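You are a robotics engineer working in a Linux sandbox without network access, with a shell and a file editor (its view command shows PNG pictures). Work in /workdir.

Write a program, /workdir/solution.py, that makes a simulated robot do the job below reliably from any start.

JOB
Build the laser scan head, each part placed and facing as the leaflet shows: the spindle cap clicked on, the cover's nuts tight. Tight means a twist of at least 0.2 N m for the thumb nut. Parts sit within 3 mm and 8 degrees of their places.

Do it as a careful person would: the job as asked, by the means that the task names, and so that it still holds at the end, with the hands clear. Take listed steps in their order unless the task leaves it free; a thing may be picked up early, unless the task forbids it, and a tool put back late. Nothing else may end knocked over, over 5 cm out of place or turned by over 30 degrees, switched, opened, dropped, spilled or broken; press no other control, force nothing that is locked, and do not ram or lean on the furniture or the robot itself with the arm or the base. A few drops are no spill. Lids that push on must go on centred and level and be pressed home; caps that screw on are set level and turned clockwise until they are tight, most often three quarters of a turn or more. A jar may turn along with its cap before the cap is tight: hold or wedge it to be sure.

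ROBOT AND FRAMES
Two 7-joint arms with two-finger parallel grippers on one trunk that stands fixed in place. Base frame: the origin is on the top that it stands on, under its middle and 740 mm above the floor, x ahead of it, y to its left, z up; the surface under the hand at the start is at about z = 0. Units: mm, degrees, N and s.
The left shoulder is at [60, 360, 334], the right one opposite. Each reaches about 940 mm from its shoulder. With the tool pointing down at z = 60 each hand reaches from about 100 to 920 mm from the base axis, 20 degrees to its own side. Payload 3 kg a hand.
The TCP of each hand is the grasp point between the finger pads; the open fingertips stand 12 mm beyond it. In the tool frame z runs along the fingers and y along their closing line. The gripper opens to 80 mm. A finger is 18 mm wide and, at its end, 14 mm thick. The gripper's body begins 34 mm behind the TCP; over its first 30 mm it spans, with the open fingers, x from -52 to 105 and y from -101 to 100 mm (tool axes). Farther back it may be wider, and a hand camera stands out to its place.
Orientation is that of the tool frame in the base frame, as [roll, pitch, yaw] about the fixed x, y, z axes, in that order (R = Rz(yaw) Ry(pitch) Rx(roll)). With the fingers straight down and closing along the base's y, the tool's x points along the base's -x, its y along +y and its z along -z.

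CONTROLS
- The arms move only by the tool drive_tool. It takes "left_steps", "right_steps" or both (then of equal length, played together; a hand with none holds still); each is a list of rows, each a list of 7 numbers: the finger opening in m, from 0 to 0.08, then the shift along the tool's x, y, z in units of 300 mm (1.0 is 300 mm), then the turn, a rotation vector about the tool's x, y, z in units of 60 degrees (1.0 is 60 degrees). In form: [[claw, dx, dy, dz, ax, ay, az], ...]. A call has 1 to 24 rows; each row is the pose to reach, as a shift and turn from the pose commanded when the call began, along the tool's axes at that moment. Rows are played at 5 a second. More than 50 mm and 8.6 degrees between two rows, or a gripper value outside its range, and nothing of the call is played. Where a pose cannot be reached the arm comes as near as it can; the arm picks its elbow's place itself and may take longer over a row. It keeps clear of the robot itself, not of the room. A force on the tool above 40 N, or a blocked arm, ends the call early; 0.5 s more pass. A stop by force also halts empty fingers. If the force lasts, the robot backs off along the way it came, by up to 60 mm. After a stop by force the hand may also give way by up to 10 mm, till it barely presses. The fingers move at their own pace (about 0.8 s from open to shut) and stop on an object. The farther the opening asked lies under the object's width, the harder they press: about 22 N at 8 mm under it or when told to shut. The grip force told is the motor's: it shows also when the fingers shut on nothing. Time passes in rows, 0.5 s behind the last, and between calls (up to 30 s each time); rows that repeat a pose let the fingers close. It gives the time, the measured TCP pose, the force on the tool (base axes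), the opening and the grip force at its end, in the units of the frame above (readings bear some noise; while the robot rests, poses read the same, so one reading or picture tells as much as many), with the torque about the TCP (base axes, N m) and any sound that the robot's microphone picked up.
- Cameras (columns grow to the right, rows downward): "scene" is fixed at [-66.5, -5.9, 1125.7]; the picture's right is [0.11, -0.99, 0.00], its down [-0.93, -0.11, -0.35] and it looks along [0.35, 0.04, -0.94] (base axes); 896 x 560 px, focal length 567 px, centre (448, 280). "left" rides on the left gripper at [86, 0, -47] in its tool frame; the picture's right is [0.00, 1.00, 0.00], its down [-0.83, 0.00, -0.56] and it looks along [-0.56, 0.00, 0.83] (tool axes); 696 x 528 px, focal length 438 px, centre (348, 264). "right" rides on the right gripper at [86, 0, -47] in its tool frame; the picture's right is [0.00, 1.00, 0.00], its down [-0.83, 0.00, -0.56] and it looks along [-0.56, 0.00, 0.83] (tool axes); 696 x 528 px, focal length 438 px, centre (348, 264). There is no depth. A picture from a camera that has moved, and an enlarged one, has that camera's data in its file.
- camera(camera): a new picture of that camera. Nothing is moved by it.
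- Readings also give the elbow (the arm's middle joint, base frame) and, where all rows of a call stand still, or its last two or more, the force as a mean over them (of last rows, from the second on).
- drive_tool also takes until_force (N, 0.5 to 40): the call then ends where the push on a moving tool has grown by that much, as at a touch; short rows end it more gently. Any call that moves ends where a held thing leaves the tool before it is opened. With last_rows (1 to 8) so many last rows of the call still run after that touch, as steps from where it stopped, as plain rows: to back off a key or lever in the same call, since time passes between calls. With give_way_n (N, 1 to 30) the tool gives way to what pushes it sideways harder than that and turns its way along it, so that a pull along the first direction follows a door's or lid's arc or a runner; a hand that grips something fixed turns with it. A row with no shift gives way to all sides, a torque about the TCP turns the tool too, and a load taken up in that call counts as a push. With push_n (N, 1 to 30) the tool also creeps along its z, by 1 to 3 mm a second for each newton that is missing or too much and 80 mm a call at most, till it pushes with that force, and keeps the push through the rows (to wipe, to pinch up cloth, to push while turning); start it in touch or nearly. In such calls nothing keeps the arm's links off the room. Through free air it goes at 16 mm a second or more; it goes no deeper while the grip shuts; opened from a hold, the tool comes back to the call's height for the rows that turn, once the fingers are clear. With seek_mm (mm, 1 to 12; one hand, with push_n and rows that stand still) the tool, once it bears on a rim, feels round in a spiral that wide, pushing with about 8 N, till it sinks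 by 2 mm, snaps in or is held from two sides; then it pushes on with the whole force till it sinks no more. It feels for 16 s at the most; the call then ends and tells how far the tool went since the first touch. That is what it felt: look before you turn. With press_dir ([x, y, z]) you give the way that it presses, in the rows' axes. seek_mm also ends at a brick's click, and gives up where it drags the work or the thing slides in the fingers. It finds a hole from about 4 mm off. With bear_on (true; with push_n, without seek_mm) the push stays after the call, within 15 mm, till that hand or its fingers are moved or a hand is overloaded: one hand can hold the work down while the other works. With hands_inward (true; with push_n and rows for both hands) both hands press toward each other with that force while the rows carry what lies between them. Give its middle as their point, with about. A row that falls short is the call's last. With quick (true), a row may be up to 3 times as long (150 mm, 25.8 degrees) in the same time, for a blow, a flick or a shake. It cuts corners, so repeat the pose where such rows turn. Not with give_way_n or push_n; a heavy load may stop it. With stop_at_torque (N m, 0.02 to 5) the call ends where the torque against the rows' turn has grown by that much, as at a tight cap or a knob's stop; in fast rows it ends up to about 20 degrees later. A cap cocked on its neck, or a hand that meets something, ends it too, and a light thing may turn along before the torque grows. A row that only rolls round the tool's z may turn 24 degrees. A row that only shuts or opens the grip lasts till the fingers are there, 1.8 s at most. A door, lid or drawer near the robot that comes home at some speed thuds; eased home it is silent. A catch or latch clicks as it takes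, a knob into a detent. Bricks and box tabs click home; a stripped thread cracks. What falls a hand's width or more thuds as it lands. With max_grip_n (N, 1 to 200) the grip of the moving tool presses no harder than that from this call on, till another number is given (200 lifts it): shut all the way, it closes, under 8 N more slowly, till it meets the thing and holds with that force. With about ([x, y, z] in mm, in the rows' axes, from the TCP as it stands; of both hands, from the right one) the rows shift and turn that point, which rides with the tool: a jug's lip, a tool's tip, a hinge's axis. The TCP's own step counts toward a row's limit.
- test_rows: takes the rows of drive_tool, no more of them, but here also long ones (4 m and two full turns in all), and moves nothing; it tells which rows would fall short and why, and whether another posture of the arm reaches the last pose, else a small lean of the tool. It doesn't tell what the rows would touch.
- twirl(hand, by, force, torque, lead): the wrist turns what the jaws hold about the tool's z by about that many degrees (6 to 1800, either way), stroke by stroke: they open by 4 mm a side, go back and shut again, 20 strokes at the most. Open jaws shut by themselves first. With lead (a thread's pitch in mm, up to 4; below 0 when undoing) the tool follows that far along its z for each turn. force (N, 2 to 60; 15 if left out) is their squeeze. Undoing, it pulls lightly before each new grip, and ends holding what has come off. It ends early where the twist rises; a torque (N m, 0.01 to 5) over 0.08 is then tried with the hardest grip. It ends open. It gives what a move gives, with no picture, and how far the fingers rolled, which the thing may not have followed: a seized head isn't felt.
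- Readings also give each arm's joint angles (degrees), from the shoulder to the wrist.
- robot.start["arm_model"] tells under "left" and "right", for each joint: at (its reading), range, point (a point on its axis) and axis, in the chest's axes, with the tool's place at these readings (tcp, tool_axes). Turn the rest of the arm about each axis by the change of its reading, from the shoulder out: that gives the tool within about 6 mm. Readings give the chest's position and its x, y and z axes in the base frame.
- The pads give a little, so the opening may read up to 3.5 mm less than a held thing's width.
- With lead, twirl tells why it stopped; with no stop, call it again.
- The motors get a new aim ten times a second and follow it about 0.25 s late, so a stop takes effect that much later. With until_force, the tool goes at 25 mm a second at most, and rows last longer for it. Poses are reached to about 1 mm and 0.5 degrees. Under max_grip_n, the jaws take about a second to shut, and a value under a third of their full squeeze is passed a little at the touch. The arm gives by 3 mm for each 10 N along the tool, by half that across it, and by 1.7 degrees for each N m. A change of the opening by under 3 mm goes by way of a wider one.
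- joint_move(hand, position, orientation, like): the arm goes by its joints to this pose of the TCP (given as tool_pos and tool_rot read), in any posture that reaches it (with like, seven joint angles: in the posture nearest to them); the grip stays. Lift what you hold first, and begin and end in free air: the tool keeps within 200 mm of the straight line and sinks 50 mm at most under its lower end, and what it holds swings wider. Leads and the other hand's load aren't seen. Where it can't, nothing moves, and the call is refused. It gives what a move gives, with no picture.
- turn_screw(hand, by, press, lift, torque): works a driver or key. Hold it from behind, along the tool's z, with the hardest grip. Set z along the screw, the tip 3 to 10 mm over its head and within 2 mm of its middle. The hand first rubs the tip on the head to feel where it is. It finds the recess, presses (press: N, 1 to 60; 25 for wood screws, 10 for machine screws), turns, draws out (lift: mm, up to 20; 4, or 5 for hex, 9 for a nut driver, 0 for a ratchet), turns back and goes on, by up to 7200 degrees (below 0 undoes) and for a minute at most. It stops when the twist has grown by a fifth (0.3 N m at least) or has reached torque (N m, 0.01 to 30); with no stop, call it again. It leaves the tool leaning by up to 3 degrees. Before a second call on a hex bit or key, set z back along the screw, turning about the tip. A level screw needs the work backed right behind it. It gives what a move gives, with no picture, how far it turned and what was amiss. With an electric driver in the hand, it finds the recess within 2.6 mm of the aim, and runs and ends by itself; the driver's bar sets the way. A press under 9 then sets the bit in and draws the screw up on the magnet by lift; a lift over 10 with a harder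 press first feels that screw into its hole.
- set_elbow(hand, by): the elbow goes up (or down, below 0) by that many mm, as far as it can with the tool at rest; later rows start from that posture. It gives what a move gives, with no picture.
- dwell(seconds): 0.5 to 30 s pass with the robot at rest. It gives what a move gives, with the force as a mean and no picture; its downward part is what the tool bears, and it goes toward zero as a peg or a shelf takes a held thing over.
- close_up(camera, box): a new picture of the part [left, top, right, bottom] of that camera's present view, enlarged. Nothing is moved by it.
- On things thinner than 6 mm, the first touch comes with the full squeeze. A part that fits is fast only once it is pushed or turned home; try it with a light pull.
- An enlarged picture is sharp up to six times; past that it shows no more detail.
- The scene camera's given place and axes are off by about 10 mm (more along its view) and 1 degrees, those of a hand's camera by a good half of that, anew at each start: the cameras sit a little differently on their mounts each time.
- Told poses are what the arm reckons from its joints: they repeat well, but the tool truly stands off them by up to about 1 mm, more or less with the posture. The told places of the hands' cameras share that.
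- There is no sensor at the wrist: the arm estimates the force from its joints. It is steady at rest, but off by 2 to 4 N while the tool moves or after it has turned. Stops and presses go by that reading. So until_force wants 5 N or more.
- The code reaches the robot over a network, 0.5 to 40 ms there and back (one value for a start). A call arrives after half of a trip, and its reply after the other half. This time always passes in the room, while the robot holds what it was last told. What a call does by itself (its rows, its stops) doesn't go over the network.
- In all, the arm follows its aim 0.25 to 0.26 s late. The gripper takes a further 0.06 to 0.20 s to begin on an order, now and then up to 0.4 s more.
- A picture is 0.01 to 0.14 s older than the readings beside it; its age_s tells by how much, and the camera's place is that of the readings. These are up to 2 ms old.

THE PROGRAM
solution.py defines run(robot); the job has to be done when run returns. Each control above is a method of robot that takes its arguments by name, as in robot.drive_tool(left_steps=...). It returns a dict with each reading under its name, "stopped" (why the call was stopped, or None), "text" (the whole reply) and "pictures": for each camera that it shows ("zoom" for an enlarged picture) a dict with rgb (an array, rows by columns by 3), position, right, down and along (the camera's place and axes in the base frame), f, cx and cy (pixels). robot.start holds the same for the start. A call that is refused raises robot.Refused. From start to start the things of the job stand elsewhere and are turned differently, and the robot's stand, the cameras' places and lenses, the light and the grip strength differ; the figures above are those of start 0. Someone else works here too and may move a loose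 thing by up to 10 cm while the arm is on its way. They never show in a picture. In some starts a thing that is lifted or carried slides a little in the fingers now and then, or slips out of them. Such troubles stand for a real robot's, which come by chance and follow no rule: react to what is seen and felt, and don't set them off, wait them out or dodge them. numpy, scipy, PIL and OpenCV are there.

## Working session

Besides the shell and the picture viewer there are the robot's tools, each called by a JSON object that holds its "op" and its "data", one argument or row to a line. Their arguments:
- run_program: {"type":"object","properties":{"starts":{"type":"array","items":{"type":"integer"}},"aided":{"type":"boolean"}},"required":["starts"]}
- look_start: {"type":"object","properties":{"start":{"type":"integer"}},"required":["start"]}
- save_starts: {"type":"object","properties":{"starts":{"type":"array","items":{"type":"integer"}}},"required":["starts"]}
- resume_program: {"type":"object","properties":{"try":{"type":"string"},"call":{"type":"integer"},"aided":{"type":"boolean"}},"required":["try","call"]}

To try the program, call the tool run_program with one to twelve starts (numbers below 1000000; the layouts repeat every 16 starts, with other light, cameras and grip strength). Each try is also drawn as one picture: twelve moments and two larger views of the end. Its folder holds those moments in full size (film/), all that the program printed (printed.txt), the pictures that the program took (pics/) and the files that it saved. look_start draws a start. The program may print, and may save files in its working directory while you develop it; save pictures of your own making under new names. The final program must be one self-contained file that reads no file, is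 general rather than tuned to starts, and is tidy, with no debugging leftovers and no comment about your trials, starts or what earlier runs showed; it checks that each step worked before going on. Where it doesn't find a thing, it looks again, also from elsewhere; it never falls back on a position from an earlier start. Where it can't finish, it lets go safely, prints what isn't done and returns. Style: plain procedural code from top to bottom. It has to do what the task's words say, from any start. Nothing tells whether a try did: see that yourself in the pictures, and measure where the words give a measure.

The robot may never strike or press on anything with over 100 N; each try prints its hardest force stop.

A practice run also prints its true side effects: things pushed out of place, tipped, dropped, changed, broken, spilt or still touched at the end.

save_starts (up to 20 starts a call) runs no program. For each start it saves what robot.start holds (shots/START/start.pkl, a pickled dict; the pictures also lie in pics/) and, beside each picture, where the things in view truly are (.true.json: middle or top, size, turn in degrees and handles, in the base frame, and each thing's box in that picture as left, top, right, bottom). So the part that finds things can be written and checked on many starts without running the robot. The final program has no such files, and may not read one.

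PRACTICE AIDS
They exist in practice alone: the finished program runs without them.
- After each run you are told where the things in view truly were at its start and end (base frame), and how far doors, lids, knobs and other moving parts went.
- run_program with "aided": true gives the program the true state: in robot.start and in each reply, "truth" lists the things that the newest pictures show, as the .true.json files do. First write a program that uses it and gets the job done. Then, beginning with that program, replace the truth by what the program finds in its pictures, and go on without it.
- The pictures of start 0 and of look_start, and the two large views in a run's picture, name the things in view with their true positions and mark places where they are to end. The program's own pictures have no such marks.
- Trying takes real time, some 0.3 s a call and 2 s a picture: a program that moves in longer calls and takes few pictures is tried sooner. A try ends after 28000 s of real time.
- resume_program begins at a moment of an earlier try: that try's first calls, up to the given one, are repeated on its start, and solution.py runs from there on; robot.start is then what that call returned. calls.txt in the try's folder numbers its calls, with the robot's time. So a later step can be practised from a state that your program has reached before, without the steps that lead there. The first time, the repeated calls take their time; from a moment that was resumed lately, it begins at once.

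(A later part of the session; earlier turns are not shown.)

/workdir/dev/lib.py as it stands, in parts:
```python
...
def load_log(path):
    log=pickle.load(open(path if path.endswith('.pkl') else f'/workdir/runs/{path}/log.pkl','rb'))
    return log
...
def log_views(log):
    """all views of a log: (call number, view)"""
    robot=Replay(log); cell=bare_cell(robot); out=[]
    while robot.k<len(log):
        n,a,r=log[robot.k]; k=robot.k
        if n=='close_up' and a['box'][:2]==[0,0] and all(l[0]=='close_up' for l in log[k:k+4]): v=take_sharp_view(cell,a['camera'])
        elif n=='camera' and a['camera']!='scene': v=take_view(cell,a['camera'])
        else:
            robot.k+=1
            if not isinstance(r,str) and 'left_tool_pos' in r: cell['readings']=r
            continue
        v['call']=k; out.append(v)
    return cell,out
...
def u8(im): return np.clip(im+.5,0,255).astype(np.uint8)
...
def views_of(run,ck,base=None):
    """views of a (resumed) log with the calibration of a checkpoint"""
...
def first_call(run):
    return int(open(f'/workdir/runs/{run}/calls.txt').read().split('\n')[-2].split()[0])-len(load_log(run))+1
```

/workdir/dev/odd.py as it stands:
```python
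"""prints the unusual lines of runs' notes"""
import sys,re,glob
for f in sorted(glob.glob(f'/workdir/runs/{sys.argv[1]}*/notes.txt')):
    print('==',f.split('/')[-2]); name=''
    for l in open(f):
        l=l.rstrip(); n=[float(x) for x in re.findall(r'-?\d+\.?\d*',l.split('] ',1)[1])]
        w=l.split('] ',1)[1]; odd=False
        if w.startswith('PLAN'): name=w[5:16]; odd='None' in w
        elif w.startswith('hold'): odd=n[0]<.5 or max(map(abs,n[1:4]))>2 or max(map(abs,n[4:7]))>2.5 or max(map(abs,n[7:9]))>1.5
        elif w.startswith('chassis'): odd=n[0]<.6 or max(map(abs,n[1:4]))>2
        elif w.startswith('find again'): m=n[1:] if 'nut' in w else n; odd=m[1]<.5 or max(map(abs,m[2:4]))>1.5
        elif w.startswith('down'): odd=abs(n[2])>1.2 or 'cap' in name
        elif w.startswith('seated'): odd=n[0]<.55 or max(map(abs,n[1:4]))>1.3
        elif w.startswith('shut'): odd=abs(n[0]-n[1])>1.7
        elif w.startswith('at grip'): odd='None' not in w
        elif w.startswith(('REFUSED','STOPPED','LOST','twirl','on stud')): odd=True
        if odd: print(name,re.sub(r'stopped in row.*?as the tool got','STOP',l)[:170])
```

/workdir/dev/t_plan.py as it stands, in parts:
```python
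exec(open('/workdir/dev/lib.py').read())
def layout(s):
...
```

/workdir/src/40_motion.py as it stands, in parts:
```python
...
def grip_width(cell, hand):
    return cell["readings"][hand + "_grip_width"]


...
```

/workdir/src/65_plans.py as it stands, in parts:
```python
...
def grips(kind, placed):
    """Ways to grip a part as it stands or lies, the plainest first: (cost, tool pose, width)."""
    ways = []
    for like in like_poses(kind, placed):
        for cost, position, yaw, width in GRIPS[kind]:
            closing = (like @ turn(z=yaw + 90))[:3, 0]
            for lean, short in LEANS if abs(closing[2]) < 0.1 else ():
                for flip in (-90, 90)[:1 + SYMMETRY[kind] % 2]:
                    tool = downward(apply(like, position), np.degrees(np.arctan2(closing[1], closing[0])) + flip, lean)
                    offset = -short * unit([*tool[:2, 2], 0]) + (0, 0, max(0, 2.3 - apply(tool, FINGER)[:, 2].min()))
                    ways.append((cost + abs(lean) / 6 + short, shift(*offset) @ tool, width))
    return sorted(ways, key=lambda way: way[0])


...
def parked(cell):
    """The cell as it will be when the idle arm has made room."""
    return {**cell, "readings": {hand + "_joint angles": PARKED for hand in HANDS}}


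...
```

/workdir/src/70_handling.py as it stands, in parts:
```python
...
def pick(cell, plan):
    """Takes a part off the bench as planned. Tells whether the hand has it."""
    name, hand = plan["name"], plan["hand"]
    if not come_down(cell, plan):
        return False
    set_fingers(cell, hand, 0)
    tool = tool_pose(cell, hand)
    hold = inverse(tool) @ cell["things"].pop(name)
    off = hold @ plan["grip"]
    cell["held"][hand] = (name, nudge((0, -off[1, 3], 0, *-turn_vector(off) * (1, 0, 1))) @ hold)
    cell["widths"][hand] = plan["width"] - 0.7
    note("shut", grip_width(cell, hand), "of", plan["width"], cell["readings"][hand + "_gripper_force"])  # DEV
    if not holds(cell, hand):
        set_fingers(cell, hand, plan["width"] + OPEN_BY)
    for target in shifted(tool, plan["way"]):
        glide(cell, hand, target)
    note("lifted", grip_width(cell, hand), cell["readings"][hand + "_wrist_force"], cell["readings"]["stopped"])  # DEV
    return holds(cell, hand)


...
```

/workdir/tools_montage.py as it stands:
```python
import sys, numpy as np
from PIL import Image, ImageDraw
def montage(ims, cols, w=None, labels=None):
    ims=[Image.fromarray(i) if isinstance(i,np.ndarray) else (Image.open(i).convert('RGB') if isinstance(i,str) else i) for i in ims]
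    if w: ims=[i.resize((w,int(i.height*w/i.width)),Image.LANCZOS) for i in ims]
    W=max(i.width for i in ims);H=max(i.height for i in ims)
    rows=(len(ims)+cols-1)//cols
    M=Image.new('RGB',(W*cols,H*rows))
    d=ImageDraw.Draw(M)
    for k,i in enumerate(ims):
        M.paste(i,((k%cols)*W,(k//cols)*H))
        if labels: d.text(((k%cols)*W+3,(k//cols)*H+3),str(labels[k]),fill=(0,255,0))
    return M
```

{"op": "run_program", "data": {
  "starts": [32,25,27,29],
  "aided": true
}}

```text
start 32: the program ran to its end; ended at 428 s after 278 calls; force stops 0; side effects: none; picture: runs/023_start32/film.png
truly, at the start (base frame, mm): scan head chassis middle [218.0, -58.0, 36.0], turned 170.0 degrees; laser module middle [358.0, 304.0, 21.0], turned 80.0 degrees; collimator lens middle [252.0, 109.0, 21.0], turned -53.0 degrees; slit plate middle [145.0, 120.0, 21.0], turned -14.0 degrees; beam shaper middle [237.0, 336.0, 18.0], turned -7.0 degrees; corner mirror middle [177.0, 185.0, 20.0], turned 56.0 degrees; scan lens middle [460.0, 202.0, 18.0], turned 111.0 degrees; sloped mirror middle [373.0, 456.0, 18.0], turned 40.0 degrees; beam sensor middle [420.0, 268.0, 16.0], turned 110.0 degrees; polygon mirror middle [507.0, 273.0, 7.0], turned 36.0 degrees; clear cover middle [284.0, -386.0, 12.0], turned 60.0 degrees; spindle cap middle [294.0, 384.0, 8.0], turned -99.0 degrees; thumb nut middle [500.0, -366.0, 9.0], turned 112.0 degrees; thumb nut middle [471.0, -201.0, 9.0], turned -38.0 degrees; leaflet middle [631.0, -68.0, 133.0], turned -96.0 degrees
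truly, at the end (base frame, mm): scan head chassis middle [218.0, -58.0, 36.0], turned 170.0 degrees; laser module middle [291.0, -122.0, 35.0], turned 170.0 degrees; collimator lens middle [240.0, -114.0, 35.0], turned -10.0 degrees; slit plate middle [204.0, -107.0, 35.0], turned -10.0 degrees; beam shaper middle [273.0, 331.0, 7.0], turned -7.0 degrees; corner mirror middle [121.0, -92.0, 34.0], turned 170.0 degrees; scan lens middle [460.0, 202.0, 18.0], turned 111.0 degrees; sloped mirror middle [373.0, 456.0, 18.0], turned 40.0 degrees; beam sensor middle [420.0, 268.0, 16.0], turned 110.0 degrees; polygon mirror middle [507.0, 273.0, 7.0], turned 36.0 degrees; clear cover middle [284.0, -386.0, 12.0], turned 60.0 degrees; spindle cap middle [294.0, 384.0, 8.0], turned -99.0 degrees; thumb nut middle [500.0, -366.0, 9.0], turned 112.0 degrees; thumb nut middle [471.0, -201.0, 9.0], turned -38.0 degrees
Not done: beam shaper
cpu 166 calls 279

start 25: the program ran to its end; ended at 441 s after 299 calls; force stops 0; side effects: none; picture: runs/023_start25/film.png
truly, at the start (base frame, mm): scan head chassis middle [263.0, 90.0, 36.0], turned -164.0 degrees; laser module middle [508.0, 287.0, 21.0], turned -13.0 degrees; collimator lens middle [508.0, -66.0, 21.0], turned -43.0 degrees; slit plate middle [370.0, 303.0, 21.0], turned 57.0 degrees; beam shaper middle [505.0, 141.0, 18.0], turned 93.0 degrees; corner mirror middle [459.0, 221.0, 20.0], turned -139.0 degrees; scan lens middle [521.0, 355.0, 18.0], turned 98.0 degrees; sloped mirror middle [199.0, 539.0, 18.0], turned -143.0 degrees; beam sensor middle [348.0, 252.0, 16.0], turned 124.0 degrees; polygon mirror middle [417.0, 376.0, 7.0], turned 61.0 degrees; clear cover middle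 [291.0, -298.0, 12.0], turned -102.0 degrees; spindle cap middle [172.0, 327.0, 8.0], turned -15.0 degrees; thumb nut middle [491.0, -140.0, 9.0], turned -122.0 degrees; leaflet middle [653.0, 28.0, 133.0], turned -88.0 degrees
truly, at the end (base frame, mm): scan head chassis middle [263.0, 90.0, 36.0], turned -164.0 degrees; laser module middle [357.0, 65.0, 35.0], turned -164.0 degrees; collimator lens middle [308.0, 51.0, 35.0], turned 16.0 degrees; slit plate middle [272.0, 41.0, 35.0], turned 17.0 degrees; beam shaper middle [235.0, 30.0, 32.0], turned 16.0 degrees; corner mirror middle [191.0, 17.0, 34.0], turned -163.0 degrees; scan lens middle [521.0, 355.0, 18.0], turned 98.0 degrees; sloped mirror middle [199.0, 539.0, 18.0], turned -143.0 degrees; beam sensor middle [348.0, 252.0, 16.0], turned 124.0 degrees; polygon mirror middle [417.0, 376.0, 7.0], turned 61.0 degrees; clear cover middle [291.0, -298.0, 12.0], turned -102.0 degrees; spindle cap middle [172.0, 327.0, 8.0], turned -15.0 degrees; thumb nut middle [519.0, -305.0, 9.0], turned -74.0 degrees; thumb nut middle [491.0, -140.0, 9.0], turned -122.0 degrees
Not done: polygon mirror
cpu 154 calls 300

start 27: the program ran to its end; ended at 642 s after 441 calls; force stops 1, the hardest at 51 N; side effects: head cover is still touched; picture: runs/023_start27/film.png
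truly, at the start (base frame, mm): scan head chassis middle [382.0, -46.0, 36.0], turned -118.0 degrees; laser module middle [420.0, 206.0, 21.0], turned 160.0 degrees; collimator lens middle [97.0, 72.0, 21.0], turned 36.0 degrees; slit plate middle [307.0, 254.0, 21.0], turned 70.0 degrees; beam shaper middle [175.0, 222.0, 18.0], turned -51.0 degrees; corner mirror middle [310.0, 404.0, 20.0], turned -103.0 degrees; scan lens middle [382.0, 279.0, 18.0], turned 3.0 degrees; sloped mirror middle [243.0, 198.0, 18.0], turned 10.0 degrees; beam sensor middle [323.0, 190.0, 16.0], turned -149.0 degrees; polygon mirror middle [167.0, -30.0, 7.0], turned -134.0 degrees; clear cover middle [230.0, -416.0, 12.0], turned -80.0 degrees; spindle cap middle [240.0, 430.0, 8.0], turned -2.0 degrees; thumb nut middle [585.0, -429.0, 9.0], turned -127.0 degrees; thumb nut middle [549.0, -294.0, 9.0], turned -124.0 degrees; leaflet middle [664.0, -41.0, 133.0], turned -91.0 degrees
truly, at the end (base frame, mm): scan head chassis middle [382.0, -46.0, 36.0], turned -118.0 degrees; laser module middle [465.0, 4.0, 35.0], turned -118.0 degrees; collimator lens middle [441.0, -41.0, 35.0], turned -117.0 degrees; slit plate middle [424.0, -75.0, 35.0], turned 62.0 degrees; beam shaper middle [406.0, -108.0, 32.0], turned -118.0 degrees; corner mirror middle [384.0, -149.0, 34.0], turned -118.0 degrees; scan lens middle [345.0, -40.0, 32.0], turned 62.0 degrees; sloped mirror middle [370.0, 7.0, 32.0], turned -118.0 degrees; beam sensor middle [380.0, 58.0, 30.0], turned -118.0 degrees; polygon mirror middle [313.0, -100.0, 39.0], turned -117.0 degrees; clear cover middle [345.0, -362.0, 545.0], turned 9.0 degrees; spindle cap middle [313.0, -100.0, 54.0], turned 82.0 degrees; thumb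 nut middle [585.0, -429.0, 9.0], turned -127.0 degrees; thumb nut middle [549.0, -294.0, 9.0], turned -124.0 degrees
Not done: clear cover
cpu 214 calls 442

start 29: the program ran to its end; ended at 433 s after 281 calls; force stops 0; side effects: none; picture: runs/023_start29/film.png
truly, at the start (base frame, mm): scan head chassis middle [240.0, -181.0, 36.0], turned -6.0 degrees; laser module middle [411.0, 101.0, 21.0], turned -46.0 degrees; collimator lens middle [519.0, 340.0, 21.0], turned 154.0 degrees; slit plate middle [283.0, 307.0, 21.0], turned 59.0 degrees; beam shaper middle [217.0, 341.0, 18.0], turned 167.0 degrees; corner mirror middle [342.0, -26.0, 20.0], turned 55.0 degrees; scan lens middle [310.0, 126.0, 18.0], turned -137.0 degrees; sloped mirror middle [476.0, 211.0, 18.0], turned 169.0 degrees; beam sensor middle [248.0, 225.0, 16.0], turned 22.0 degrees; polygon mirror middle [169.0, 119.0, 7.0], turned -58.0 degrees; clear cover middle [241.0, -461.0, 12.0], turned 95.0 degrees; spindle cap middle [311.0, 368.0, 8.0], turned 120.0 degrees; thumb nut middle [458.0, -300.0, 9.0], turned 157.0 degrees; thumb nut middle [482.0, -169.0, 9.0], turned -101.0 degrees; leaflet middle [651.0, -92.0, 133.0], turned -86.0 degrees
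truly, at the end (base frame, mm): scan head chassis middle [240.0, -181.0, 36.0], turned -6.0 degrees; laser module middle [162.0, -123.0, 35.0], turned -5.0 degrees; collimator lens middle [213.0, -128.0, 35.0], turned -6.0 degrees; slit plate middle [251.0, -132.0, 35.0], turned -6.0 degrees; beam shaper middle [288.0, -135.0, 32.0], turned 174.0 degrees; corner mirror middle [335.0, -140.0, 34.0], turned -6.0 degrees; scan lens middle [310.0, 126.0, 18.0], turned -137.0 degrees; sloped mirror middle [476.0, 211.0, 18.0], turned 169.0 degrees; beam sensor middle [248.0, 225.0, 16.0], turned 22.0 degrees; polygon mirror middle [169.0, 119.0, 7.0], turned -58.0 degrees; clear cover middle [241.0, -461.0, 12.0], turned 95.0 degrees; spindle cap middle [311.0, 368.0, 8.0], turned 120.0 degrees; thumb nut middle [458.0, -300.0, 9.0], turned 157.0 degrees; thumb nut middle [482.0, -169.0, 9.0], turned -101.0 degrees
Not done: polygon mirror
cpu 184 calls 282
```

```bash
cd /workdir && python dev/odd.py 023
```

```text
== 023_start25
== 023_start27
laser modul [109] hold 0.9 [-0.17 -0.09 -0.38] [-0.15  0.14 -0.02] off truth [ 0.94  1.77 -0.38] yaw 0.3 tilt 0.4/0
corner mirr [120] find again corner mirror 1174 0.96 off truth [ 0.47  1.69 -0.01] yaw -0.4 tilt 0.0/0
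corner mirr [122] find again corner mirror 1325 0.96 off truth [0.13 1.54 0.12] yaw -0.4 tilt 0.0/0
corner mirr [133] down True [ 0.84 -0.05  5.78] [0.7, -1.6, 0.5] None
spindle cap [251] down True [-0.04  0.08 -0.07] [-0.2, -0.7, -0.4] None
spindle cap [252] down True [ 0.06  0.08 -0.17] [-0.1, -1.0, 1.2] snap
spindle cap [255] seated 0.76 [0.23 0.36 1.39] [-0.67  0.08 -0.15] off truth [0.45 0.5  0.13] yaw 2.8 tilt 0.2/0
beam sensor [274] seated 0.8 [0.03 0.36 1.48] [-0.06 -0.49 -0.18] off truth [ 0.64  0.68 -0.1 ] yaw 0.3 tilt 0.1/0
sloped mirr [280] find again sloped mirror -1065 0.0 off truth [-84.87  21.22   0.  ] yaw -111.7 tilt 0.0/0
sloped mirr [321] find again sloped mirror 1876 0.94 off truth [0.25 1.66 0.48] yaw 0.0 tilt 0.0/0
sloped mirr [323] find again sloped mirror 2159 0.85 off truth [0.54 1.63 0.28] yaw 0.1 tilt 0.0/0
clear cover [369] REFUSED pick None
clear cover [371] REFUSED pick None
clear cover [378] REFUSED pick stopped (right hand): the force on the tool passed its limit at 51 N (the readings are from after the stop); the commanded pose is now the measured one
clear cover [400] chassis 0.75 [ 2.26 -0.21  0.12] [ 0.05 -0.12  0.03]
clear cover [405] chassis 0.74 [ 2.22 -0.15  0.09] [ 0.05 -0.12  0.03]
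clear cover [405] hold 0.94 [-0.35  0.38  0.5 ] [-0.05  0.17 -0.14] off truth [-0.51  1.69 -0.32] yaw 0.2 tilt 0.3/0
clear cover [407] down True [0.17 0.26 5.72] [-1.2, 0.1, -1.9] None
clear cover [408] down True [0.27 0.26 5.52] [1.0, -0.5, -1.9] None
clear cover [413] chassis 0.74 [ 2.26 -0.21  0.13] [ 0.04 -0.12  0.03]
clear cover [413] hold 0.95 [ 0.19 -0.11 -0.  ] [-0.12 -1.31 -0.1 ] off truth [0.59 1.58 3.29] yaw 0.3 tilt 1.1/1
clear cover [418] chassis 0.74 [ 2.18 -0.11  0.09] [ 0.07 -0.14  0.03]
clear cover [418] hold 0.91 [-0.21  0.26  0.35] [-0.03  0.03 -0.01] off truth [-0.12  1.51  1.77] yaw 0.2 tilt 0.3/1
clear cover [420] down True [0.36 0.39 6.11] [-0.4, -0.5, -2.1] None
clear cover [421] down True [-0.44  0.19  4.91] [-0.2, 0.3, -1.6] None
clear cover [422] down True [-0.04  0.19  5.11] [-0.7, -2.3, 0.7] None
clear cover [427] chassis 0.74 [ 2.25 -0.17  0.1 ] [ 0.04 -0.11  0.03]
clear cover [427] hold 0.94 [ 0.23 -0.41 -0.31] [-0.11 -1.59 -0.09] off truth [-0.38  2.08  4.53] yaw 0.3 tilt 1.4/2
clear cover [432] chassis 0.73 [ 2.2  -0.27  0.08] [ 0.06 -0.12  0.02]
clear cover [432] hold 0.95 [-0.12 -0.03  0.  ] [-0.    0.17 -0.  ] off truth [0.08 1.66 1.01] yaw 0.5 tilt 0.2/1
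clear cover [434] down True [0.39 0.14 6.73] [-0.3, 0.4, -1.9] None
clear cover [435] down True [0.59 0.44 5.93] [-0.6, -1.5, -1.9] None
clear cover [436] down True [ 0.79 -0.06  5.23] [0.5, 1.7, -1.2] None
clear cover [437] down True [ 0.39 -0.06  5.23] [-0.3, -1.9, -1.9] None
== 023_start29
slit plate  [139] seated 0.95 [-0.05 -0.04  1.39] [-0.15 -0.45 -0.17] off truth [-0.1  -0.26  0.41] yaw 0.4 tilt 0.1/0
beam shaper [155] down True [0.09 0.72 5.87] [1.7, -2.7, -0.1] None
== 023_start32
slit plate  [157] seated 0.95 [-0.01  0.08  1.33] [-0.16  0.24  0.21] off truth [-0.22  1.2   0.54] yaw 0.0 tilt 0.2/0
beam shaper [166] LOST beam shaper 0.0 None None
beam shaper [238] find again beam shaper 817 0.4 off truth [-14.03   1.91  -0.01] yaw 0.4 tilt 0.0/90
beam shaper [243] find again beam shaper 741 0.27 off truth [-13.66   1.33  -0.07] yaw 8.4 tilt 0.0/90
```

```bash
cd /workdir && sed -n '/PLAN beam shaper/,$p' runs/023_start32/notes.txt | head -12 | cut -c1-170; echo; grep -v sighting runs/023_start25/notes.txt | head -16 | cut -c1-120 | grep -E "poly|nut|cap|mount"; tail -3 runs/023_start25/notes.txt | cut -c1-150;  grep -v sighting runs/023_start29/notes.txt | head -16 | cut -c1-120 | grep -E "poly|nut|cap|mount"; echo; grep mount runs/023_start27/notes.txt; sed -n '/PLAN clear/,$p' runs/023_start27/notes.txt | head -18 | cut -c1-190; sed -n '366,381p' runs/023_start27/calls.txt | cut -c1-150
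```

```text
[157] PLAN beam shaper ('beam shaper', 'right', 'seat', 7.9, 32, 165, [54.0, 50.0, 22.0, 80.0, -2.0, 56.0, -102.0])
[161] find again beam shaper 1953 0.96 off truth [0.66 0.33 0.38] yaw -0.1 tilt 0.0/0
[163] find again beam shaper 2250 0.96 off truth [ 0.78 -0.06  0.44] yaw 0.0 tilt 0.0/0
[165] shut 31.5 of 32 31.1
[166] lifted 0.0 [-1.6, -0.1, -3.4] None
[166] LOST beam shaper 0.0 None None
[200] scan lens 1984 off truth [ 0.2  -0.41  0.  ] yaw -0.1 tilt 0.0/0
[200] sloped mirror 1871 off truth [ 0.87 -0.73  0.  ] yaw -0.5 tilt 0.0/0
[200] polygon mirror 1758 off truth [0.63 0.01 0.  ] yaw 0.4 tilt 0.0/0
[200] thumb nut 1 1141 off truth [ 0.48 -0.28  0.  ] yaw -0.5 tilt 0.0/0
[200] thumb nut 2 1089 off truth [1.06 0.   0.  ] yaw -0.8 tilt 0.0/0
[200] beam sensor 974 off truth [-0.17 -0.74  0.  ] yaw 0.7 tilt 0.0/0

[44] mount left [ -2.63  -3.9  -10.32  -0.34   0.04  -0.12  -2.91  -1.17   0.01  -0.02  -0.    -0.17] worst 0.29
[57] mount right [  2.19  -0.06 -13.62  -0.18  -0.34  -0.1   -0.21   1.02  -0.03  -0.    -0.     0.12] worst 0.37
[57] thumb nut 1 931 off truth [0.03 0.62 0.  ] yaw -2.0 tilt 0.0/0
[57] polygon mirror 886 off truth [-0.68  0.96  0.  ] yaw -0.6 tilt 0.0/0
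[57] thumb nut 2 876 off truth [-0.06  0.4   0.  ] yaw -7.6 tilt 0.0/0
[57] spindle cap 859 off truth [-0.11 -0.07  0.  ] yaw -8.0 tilt 0.0/0
[298] thumb nut 2 934 off truth [-0.14  0.41  0.  ] yaw 8.4 tilt 0.0/0
[298] spindle cap 879 off truth [-0.16  0.16  0.  ] yaw -5.2 tilt 0.0/0
[298] beam sensor 807 off truth [-0.55  0.61  0.  ] yaw -0.5 tilt 0.0/0
[44] mount left [ 1.44 -1.17 -3.84  0.25  0.6  -0.36 -2.04  2.26 -0.04 -0.01 -0.02  1.63] worst 0.57
[56] mount right [ 0.89 -1.5  -5.64 -0.06 -0.02 -0.71 -0.38 -0.41  0.03 -0.01 -0.02 -0.02] worst 0.7
[56] thumb nut 1 1158 off truth [ 0.16 -1.17  0.  ] yaw -4.3 tilt 0.0/0
[56] thumb nut 2 1098 off truth [ 0.38 -0.61  0.  ] yaw -1.2 tilt 0.0/0
[56] spindle cap 989 off truth [ 0.44 -0.31  0.  ] yaw 0.5 tilt 0.0/0
[56] polygon mirror 713 off truth [0.77 0.01 0.  ] yaw 0.2 tilt 0.0/0

[54] mount right [ 4.36  1.45  4.88 -0.3  -0.25 -0.23 -0.89  2.47  0.01  0.03  0.06  1.01] worst 0.5
[95] mount left [ 0.26 -1.38  5.6   0.18  0.22  0.12  2.35 -1.28  0.    0.01  0.02 -0.15] worst 0.41
[355] PLAN clear cover ('clear cover', 'left', 'push', 3.3, 20, 165, [56.0, 74.0, 46.0, 47.0, -31.0, 71.0, -85.0])
[369] REFUSED pick None
[369] PLAN clear cover ('clear cover', 'left', 'push', 4.8, 20, 180, [79.0, 64.0, 0.0, 50.0, 0.0, 66.0, -91.0])
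[371] REFUSED pick None
[371] PLAN clear cover ('clear cover', 'right', 'seat', 17.9, 16, 138, [-106.0, -35.0, 78.0, 171.0, 58.0, 80.0, -7.0])
[378] REFUSED pick stopped (right hand): the force on the tool passed its limit at 51 N (the readings are from after the stop); the commanded pose is now the measured one
[378] PLAN clear cover ('clear cover', 'right', 'seat', 19.0, 16, 150, [-104.0, -82.0, 89.0, 171.0, 80.0, 112.0, -16.0])
[385] find again clear cover 1347 0.71 off truth [ 0.56  0.29 -0.52] yaw -1.3 tilt 0.0/0
[387] find again clear cover 1417 0.59 off truth [ 0.21  0.1  -0.89] yaw -1.0 tilt 0.0/0
[389] shut 16.0 of 16 39.7
[391] lifted 16.0 [-1.0, 0.5, -3.1] None
[400] chassis 0.75 [ 2.26 -0.21  0.12] [ 0.05 -0.12  0.03]
[400] hold 0.94 [-0.79  0.53 -0.46] [ 0.03  0.19 -0.36] off truth [-0.11  1.39  0.16] yaw 0.6 tilt 0.2/0
[401] above [ 0.08 -0.37 -0.07] [0.38 0.24] [2.4, 3.1, -0.7]
[405] chassis 0.74 [ 2.22 -0.15  0.09] [ 0.05 -0.12  0.03]
[405] hold 0.94 [-0.35  0.38  0.5 ] [-0.05  0.17 -0.14] off truth [-0.51  1.69 -0.32] yaw 0.2 tilt 0.3/0
[406] above [-0.43 -0.24  0.22] [0.54 0.29] [2.1, 4.1, -1.3]
[407] down True [0.17 0.26 5.72] [-1.2, 0.1, -1.9] None
366 563.5 s joint_move
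367 564.7 s joint_move
368 566.5 s joint_move
369 584.4 s joint_move
370 586.7 s joint_move
371 587.4 s drive_tool
372 589.3 s joint_move
373 591.3 s joint_move
374 591.3 s test_rows
375 591.4 s camera
376 594.5 s drive_tool
377 594.5 s camera
378 598.3 s drive_tool
379 599.2 s drive_tool
380 600.1 s drive_tool
381 601.6 s drive_tool
```

```bash
cd /workdir && cat > dev/calls.py <<'E'
exec(open('/workdir/dev/lib.py').read())
log=load_log(sys.argv[1]); a,b=int(sys.argv[2]),int(sys.argv[3]); n=first_call(sys.argv[1])+sum(isinstance(r,str) for _,_,r in log)-1
for name,args,r in log:
    n+=not isinstance(r,str)
    if a<=n<=b:
        h=args.get('hand') or ('left' if 'left_steps' in args else 'right')
        s=np.round(args['like']).astype(int).tolist() if 'like' in args else ''
        if isinstance(r,str): print('  refused',name,h,s,np.round(args.get('position',0)),r[:110])
        elif h+'_tool_pos' in r: print(n,name,h,s,r[h+'_tool_pos'],np.round(r[h+'_joint angles']).astype(int).tolist() if s else '',r[h+'_grip_width'],r[h+'_wrist_force'],(r['stopped'] or '')[:100],r.get('heard') or '')
        else: print(n,name,r['text'][:200].replace('\n',' ') if name=='test_rows' else '')
E
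python dev/calls.py 023_start27 322 371; tail -1 runs/023_start27/calls.txt
```

```text
322 drive_tool right  [313.4, 192.8, 76.7]  60.9 [-0.2, -0.2, 1.1]  
323 camera 
324 drive_tool right  [325.2, 196.9, 28.3]  60.9 [0.2, 0.7, -0.9]  
325 drive_tool right  [324.6, 196.9, 28.3]  49.6 [0.1, 0.3, -1.1]  
326 drive_tool right  [302.5, 187.8, 114.9]  49.6 [1.2, 0.6, -2.0]  
327 joint_move right [52, 15, -2, 129, -3, 50, -9] [373.2, 10.5, 131.5] [51, 15, 0, 129, -4, 50, -9] 49.6 [-1.6, 0.1, -2.3]  
328 test_rows every row is in reach
329 camera 
330 drive_tool right  [371.4, 10.5, 58.4]  49.6 [-0.8, -0.2, -1.1]  
331 camera 
332 drive_tool right  [370.6, 10.1, 52.8]  49.6 [-1.8, -1.1, -2.0]  
333 drive_tool right  [371.2, 10.5, 42.1]  49.6 [-0.3, -0.4, 6.0]  
334 drive_tool right  [371.2, 10.4, 42.1]  58.8 [0.5, 1.3, 0.2]  
335 drive_tool right  [370.8, 9.8, 130.4]  58.8 [-0.2, 1.0, -1.0]  
336 camera 
337 drive_tool right  [370.7, 10.3, 130.0]  66.6 [0.2, 1.1, -1.1]  
338 joint_move right [63, 44, 0, 86, 0, 51, 60] [381.2, 278.8, 118.8] [64, 44, 0, 86, 0, 51, 60] 66.6 [-0.2, -1.7, -0.6]  
339 test_rows every row is in reach
340 camera 
341 drive_tool right  [381.1, 280.4, 79.6]  66.6 [1.0, 0.3, 0.1]  
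342 camera 
343 drive_tool right  [382.1, 280.1, 29.3]  66.6 [0.0, 0.7, 0.6]  
344 drive_tool right  [382.1, 280.1, 29.3]  55.8 [0.3, 0.5, 0.8]  
345 drive_tool right  [382.2, 279.5, 119.4]  55.8 [-0.4, -0.2, -0.8]  
346 joint_move right [48, 2, 0, 151, 0, 26, -14] [345.5, -39.3, 132.2] [48, 2, 0, 151, 0, 26, -14] 55.8 [0.4, 1.6, -0.7]  
347 test_rows every row is in reach
348 camera 
349 drive_tool right  [345.4, -39.0, 59.0]  55.8 [0.3, 0.9, -0.9]  
350 camera 
351 drive_tool right  [344.8, -38.6, 53.9]  55.8 [0.7, 0.3, -0.5]  
352 drive_tool right  [345.6, -38.8, 43.0]  55.8 [-0.2, 1.0, 0.7] stopped in row 7 (right hand): the force on the tool changed by as much as was asked; the commanded  
353 drive_tool right  [345.6, -38.8, 43.0]  64.6 [-0.6, 1.2, 0.4]  
354 drive_tool right  [345.0, -38.3, 133.4]  64.6 [0.0, 1.1, 0.1]  
355 camera 
356 joint_move right [23, -20, 1, 137, 0, 63, -14] [460.2, -180.6, 353.2] [24, -20, 0, 137, 0, 63, -14] 64.6 [-0.6, 0.1, -1.3]  
357 joint_move right [0, -42, 0, 122, 0, 100, -14] [361.5, -360.2, 565.0] [0, -42, 0, 122, 0, 100, -14] 64.6 [-0.5, 0.7, 0.2]  
358 drive_tool left  [361.9, 359.7, 564.7]  30.9 [-0.5, -1.2, 0.1]  
359 joint_move left [-2, -29, 1, 108, 1, 100, -121] [432.6, 360.3, 594.1] [-1, -29, 1, 108, 0, 100, -121] 30.9 [-0.6, -1.9, -1.1]  
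360 joint_move left [27, 23, 24, 77, -15, 86, -103] [536.6, -94.5, 411.4] [27, 22, 24, 78, -15, 86, -103] 30.9 [-1.1, -1.1, -0.7]  
  refused joint_move left [56, 74, 46, 47, -31, 71, -85] [ 206. -419.  111.] it found no way there; nothing moved
361 joint_move left [42, -12, 0, 138, 0, 30, -103] [460.6, 0.3, 348.2] [40, -12, 2, 138, 0, 30, -103] 30.9 [-0.7, -0.5, -0.1]  
362 joint_move left [49, 31, 23, 92, -15, 51, -94] [324.5, -304.4, 250.2] [48, 31, 24, 92, -16, 51, -94] 30.9 [-1.3, -0.5, -0.2]  
  refused joint_move left [56, 74, 46, 47, -31, 71, -85] [ 206. -419.  111.] it found no way there; nothing moved
  refused joint_move left [56, 70, 47, 46, -30, 75, -85] [ 206. -419.  161.] it found no way there; nothing moved
  refused joint_move left [54, 45, 23, 65, -18, 65, -95] [ 350. -369.  280.] it found no way there; nothing moved
  refused joint_move left [48, 26, 26, 81, -13, 67, -96] [ 324. -304.  380.] it found no way there; nothing moved
363 joint_move left [59, 67, 48, 38, -29, 85, -85] [205.8, -418.9, 240.9] [60, 66, 45, 38, -26, 84, -86] 30.9 [-1.4, -1.4, -0.2]  
  refused joint_move left [56, 74, 46, 47, -31, 71, -85] [ 206. -419.  111.] it found no way there; nothing moved
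364 drive_tool left  [206.1, -418.9, 241.2]  30.9 [-1.5, -2.3, -0.1]  
  refused joint_move left [79, 58, 0, 41, 0, 80, -91] [ 209. -419.  240.] it found no way there; nothing moved
365 drive_tool right  [361.5, -360.2, 565.0]  26.5 [-1.3, -0.9, 0.6]  
  refused joint_move right [-106, -35, 78, 171, 58, 80, -7] [ 232. -415.  109.] it found no way there; nothing moved
366 joint_move right [0, -38, 0, 112, 0, 107, -14] [361.4, -360.1, 614.7] [0, -38, 0, 112, 0, 107, -14] 26.5 [-2.2, -0.3, -1.0]  
  refused joint_move right [-53, -37, 39, 141, 29, 93, -10] [ 387. -355.  346.] it found no way there; nothing moved
367 joint_move right [0, -25, 0, 97, 0, 108, -14] [431.4, -360.5, 644.8] [0, -24, 0, 97, 0, 108, -14] 26.5 [-1.2, 0.1, -0.8]  
  refused joint_move right [-53, -30, 39, 134, 29, 94, -10] [ 424. -351.  370.] it found no way there; nothing moved
368 joint_move right [-26, -18, 0, 117, 0, 69, -12] [514.1, -553.6, 512.6] [-24, -19, 1, 116, -1, 72, -11] 26.5 [-1.6, 3.2, 0.1] stopped (right hand): the force on the tool passed its limit at 51 N (the readings are from after th 
369 joint_move left [30, 12, 23, 80, -13, 92, -86] [479.0, -79.6, 492.4] [28, 12, 24, 80, -13, 92, -86] 30.9 [-1.6, -0.6, -0.7]  
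370 joint_move left [0, -42, 0, 122, 0, 100, -86] [361.5, 360.4, 564.8] [0, -42, 0, 122, 0, 100, -86] 30.9 [-1.4, -1.1, 1.4]  
371 drive_tool right  [513.9, -552.9, 511.5]  26.5 [-0.9, 1.6, -0.3]  
431 642.2 s joint_move
```

```bash
cd /workdir && grep -n -A3 "PLAN poly" runs/023_start25/notes.txt | head -8 | cut -c1-170; grep -A3 "PLAN poly" runs/023_start29/notes.txt | head -8 | cut -c1-170; python - <<'E'
exec(open('/workdir/dev/lib.py').read())
from PIL import Image
for r in sorted(glob.glob('/workdir/runs/023*')+glob.glob('/workdir/runs/018*')):
    c=pickle.load(open(sorted(glob.glob(r+'/ck_*'))[0],'rb')); print(r[-7:],[w[3].round() for w in c['walls']],end='; ')
cell,V=views_of('023_start27','023_start27/ck_378',0)
print([k for k,v in V.items() if v['image'].shape[0]>600])
a=u8(V[415]['image'])[100:800]; b=u8(V[2+1]['image']) if 3 in V else None
ks=[k for k,v in V.items() if v['image'].shape[0]>600][:2]
b=np.hstack([cv2.resize(u8(V[k]['image']),(696,528),interpolation=cv2.INTER_AREA) for k in ks])
Image.fromarray(np.vstack([a,b[:,:a.shape[1]]])).save('/workdir/view/a.png')
E
```

```text
102:[173] PLAN polygon mirror ('polygon mirror', 'right', 'seat', 3.2, 46.8, 165, [69.0, 56.0, -4.0, 69.0, -8.0, 43.0, -138.0])
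103-[177] find again polygon mirror 412 0.73 off truth [0.18 0.37 0.2 ] yaw 0.8 tilt 0.0/0
104-[179] find again polygon mirror 202 0.67 off truth [0.08 0.32 0.37] yaw 0.7 tilt 0.0/0
105-[214] scan lens 2039 off truth [-0.45  0.18  0.  ] yaw 0.6 tilt 0.0/0
--
112:[214] PLAN polygon mirror ('polygon mirror', 'right', 'seat', 3.2, 46.8, 165, [69.0, 56.0, -4.0, 69.0, -8.0, 43.0, -138.0])
113-[220] find again polygon mirror 400 0.73 off truth [0.04 0.58 0.08] yaw 0.8 tilt 0.0/0
114-[222] find again polygon mirror 208 0.72 off truth [0.11 0.26 0.36] yaw 0.6 tilt 0.0/0
[159] PLAN polygon mirror ('polygon mirror', 'left', 'seat', 4.1, 46.8, 165, [62.0, -7.0, 7.0, 167.0, -7.0, 35.0, -13.0])
[166] find again polygon mirror 174 0.8 off truth [0.76 0.26 0.3 ] yaw -0.1 tilt 0.0/0
[202] scan lens 2141 off truth [ 0.95 -1.06  0.  ] yaw 0.4 tilt 0.0/0
[202] sloped mirror 1937 off truth [ 0.62 -0.8   0.  ] yaw 0.0 tilt 0.0/0
--
[202] PLAN polygon mirror ('polygon mirror', 'left', 'seat', 4.1, 46.8, 165, [59.0, -7.0, 10.0, 167.0, -6.0, 35.0, -13.0])
[206] find again polygon mirror 185 0.8 off truth [0.67 0.48 0.31] yaw -0.1 tilt 0.0/0
[241] scan lens 2151 off truth [ 1.05 -0.94  0.  ] yaw 0.5 tilt 0.0/0
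start16 [np.float64(587.0), np.float64(735.0)]; start18 [np.float64(622.0), np.float64(726.0)]; start19 [np.float64(634.0), np.float64(722.0)]; start20 [np.float64(622.0), np.float64(761.0)]; start21 [np.float64(537.0), np.float64(762.0)]; start25 [np.float64(537.0), np.float64(748.0)]; start27 [np.float64(630.0), np.float64(760.0)]; start29 [np.float64(624.0), np.float64(748.0)]; start32 [np.float64(587.0), np.float64(736.0)]; [5, 10, 16, 21, 26, 31, 56, 61, 67, 72, 77, 82, 285, 290, 297, 302, 307, 312, 397, 402, 410, 415, 424, 429]
```

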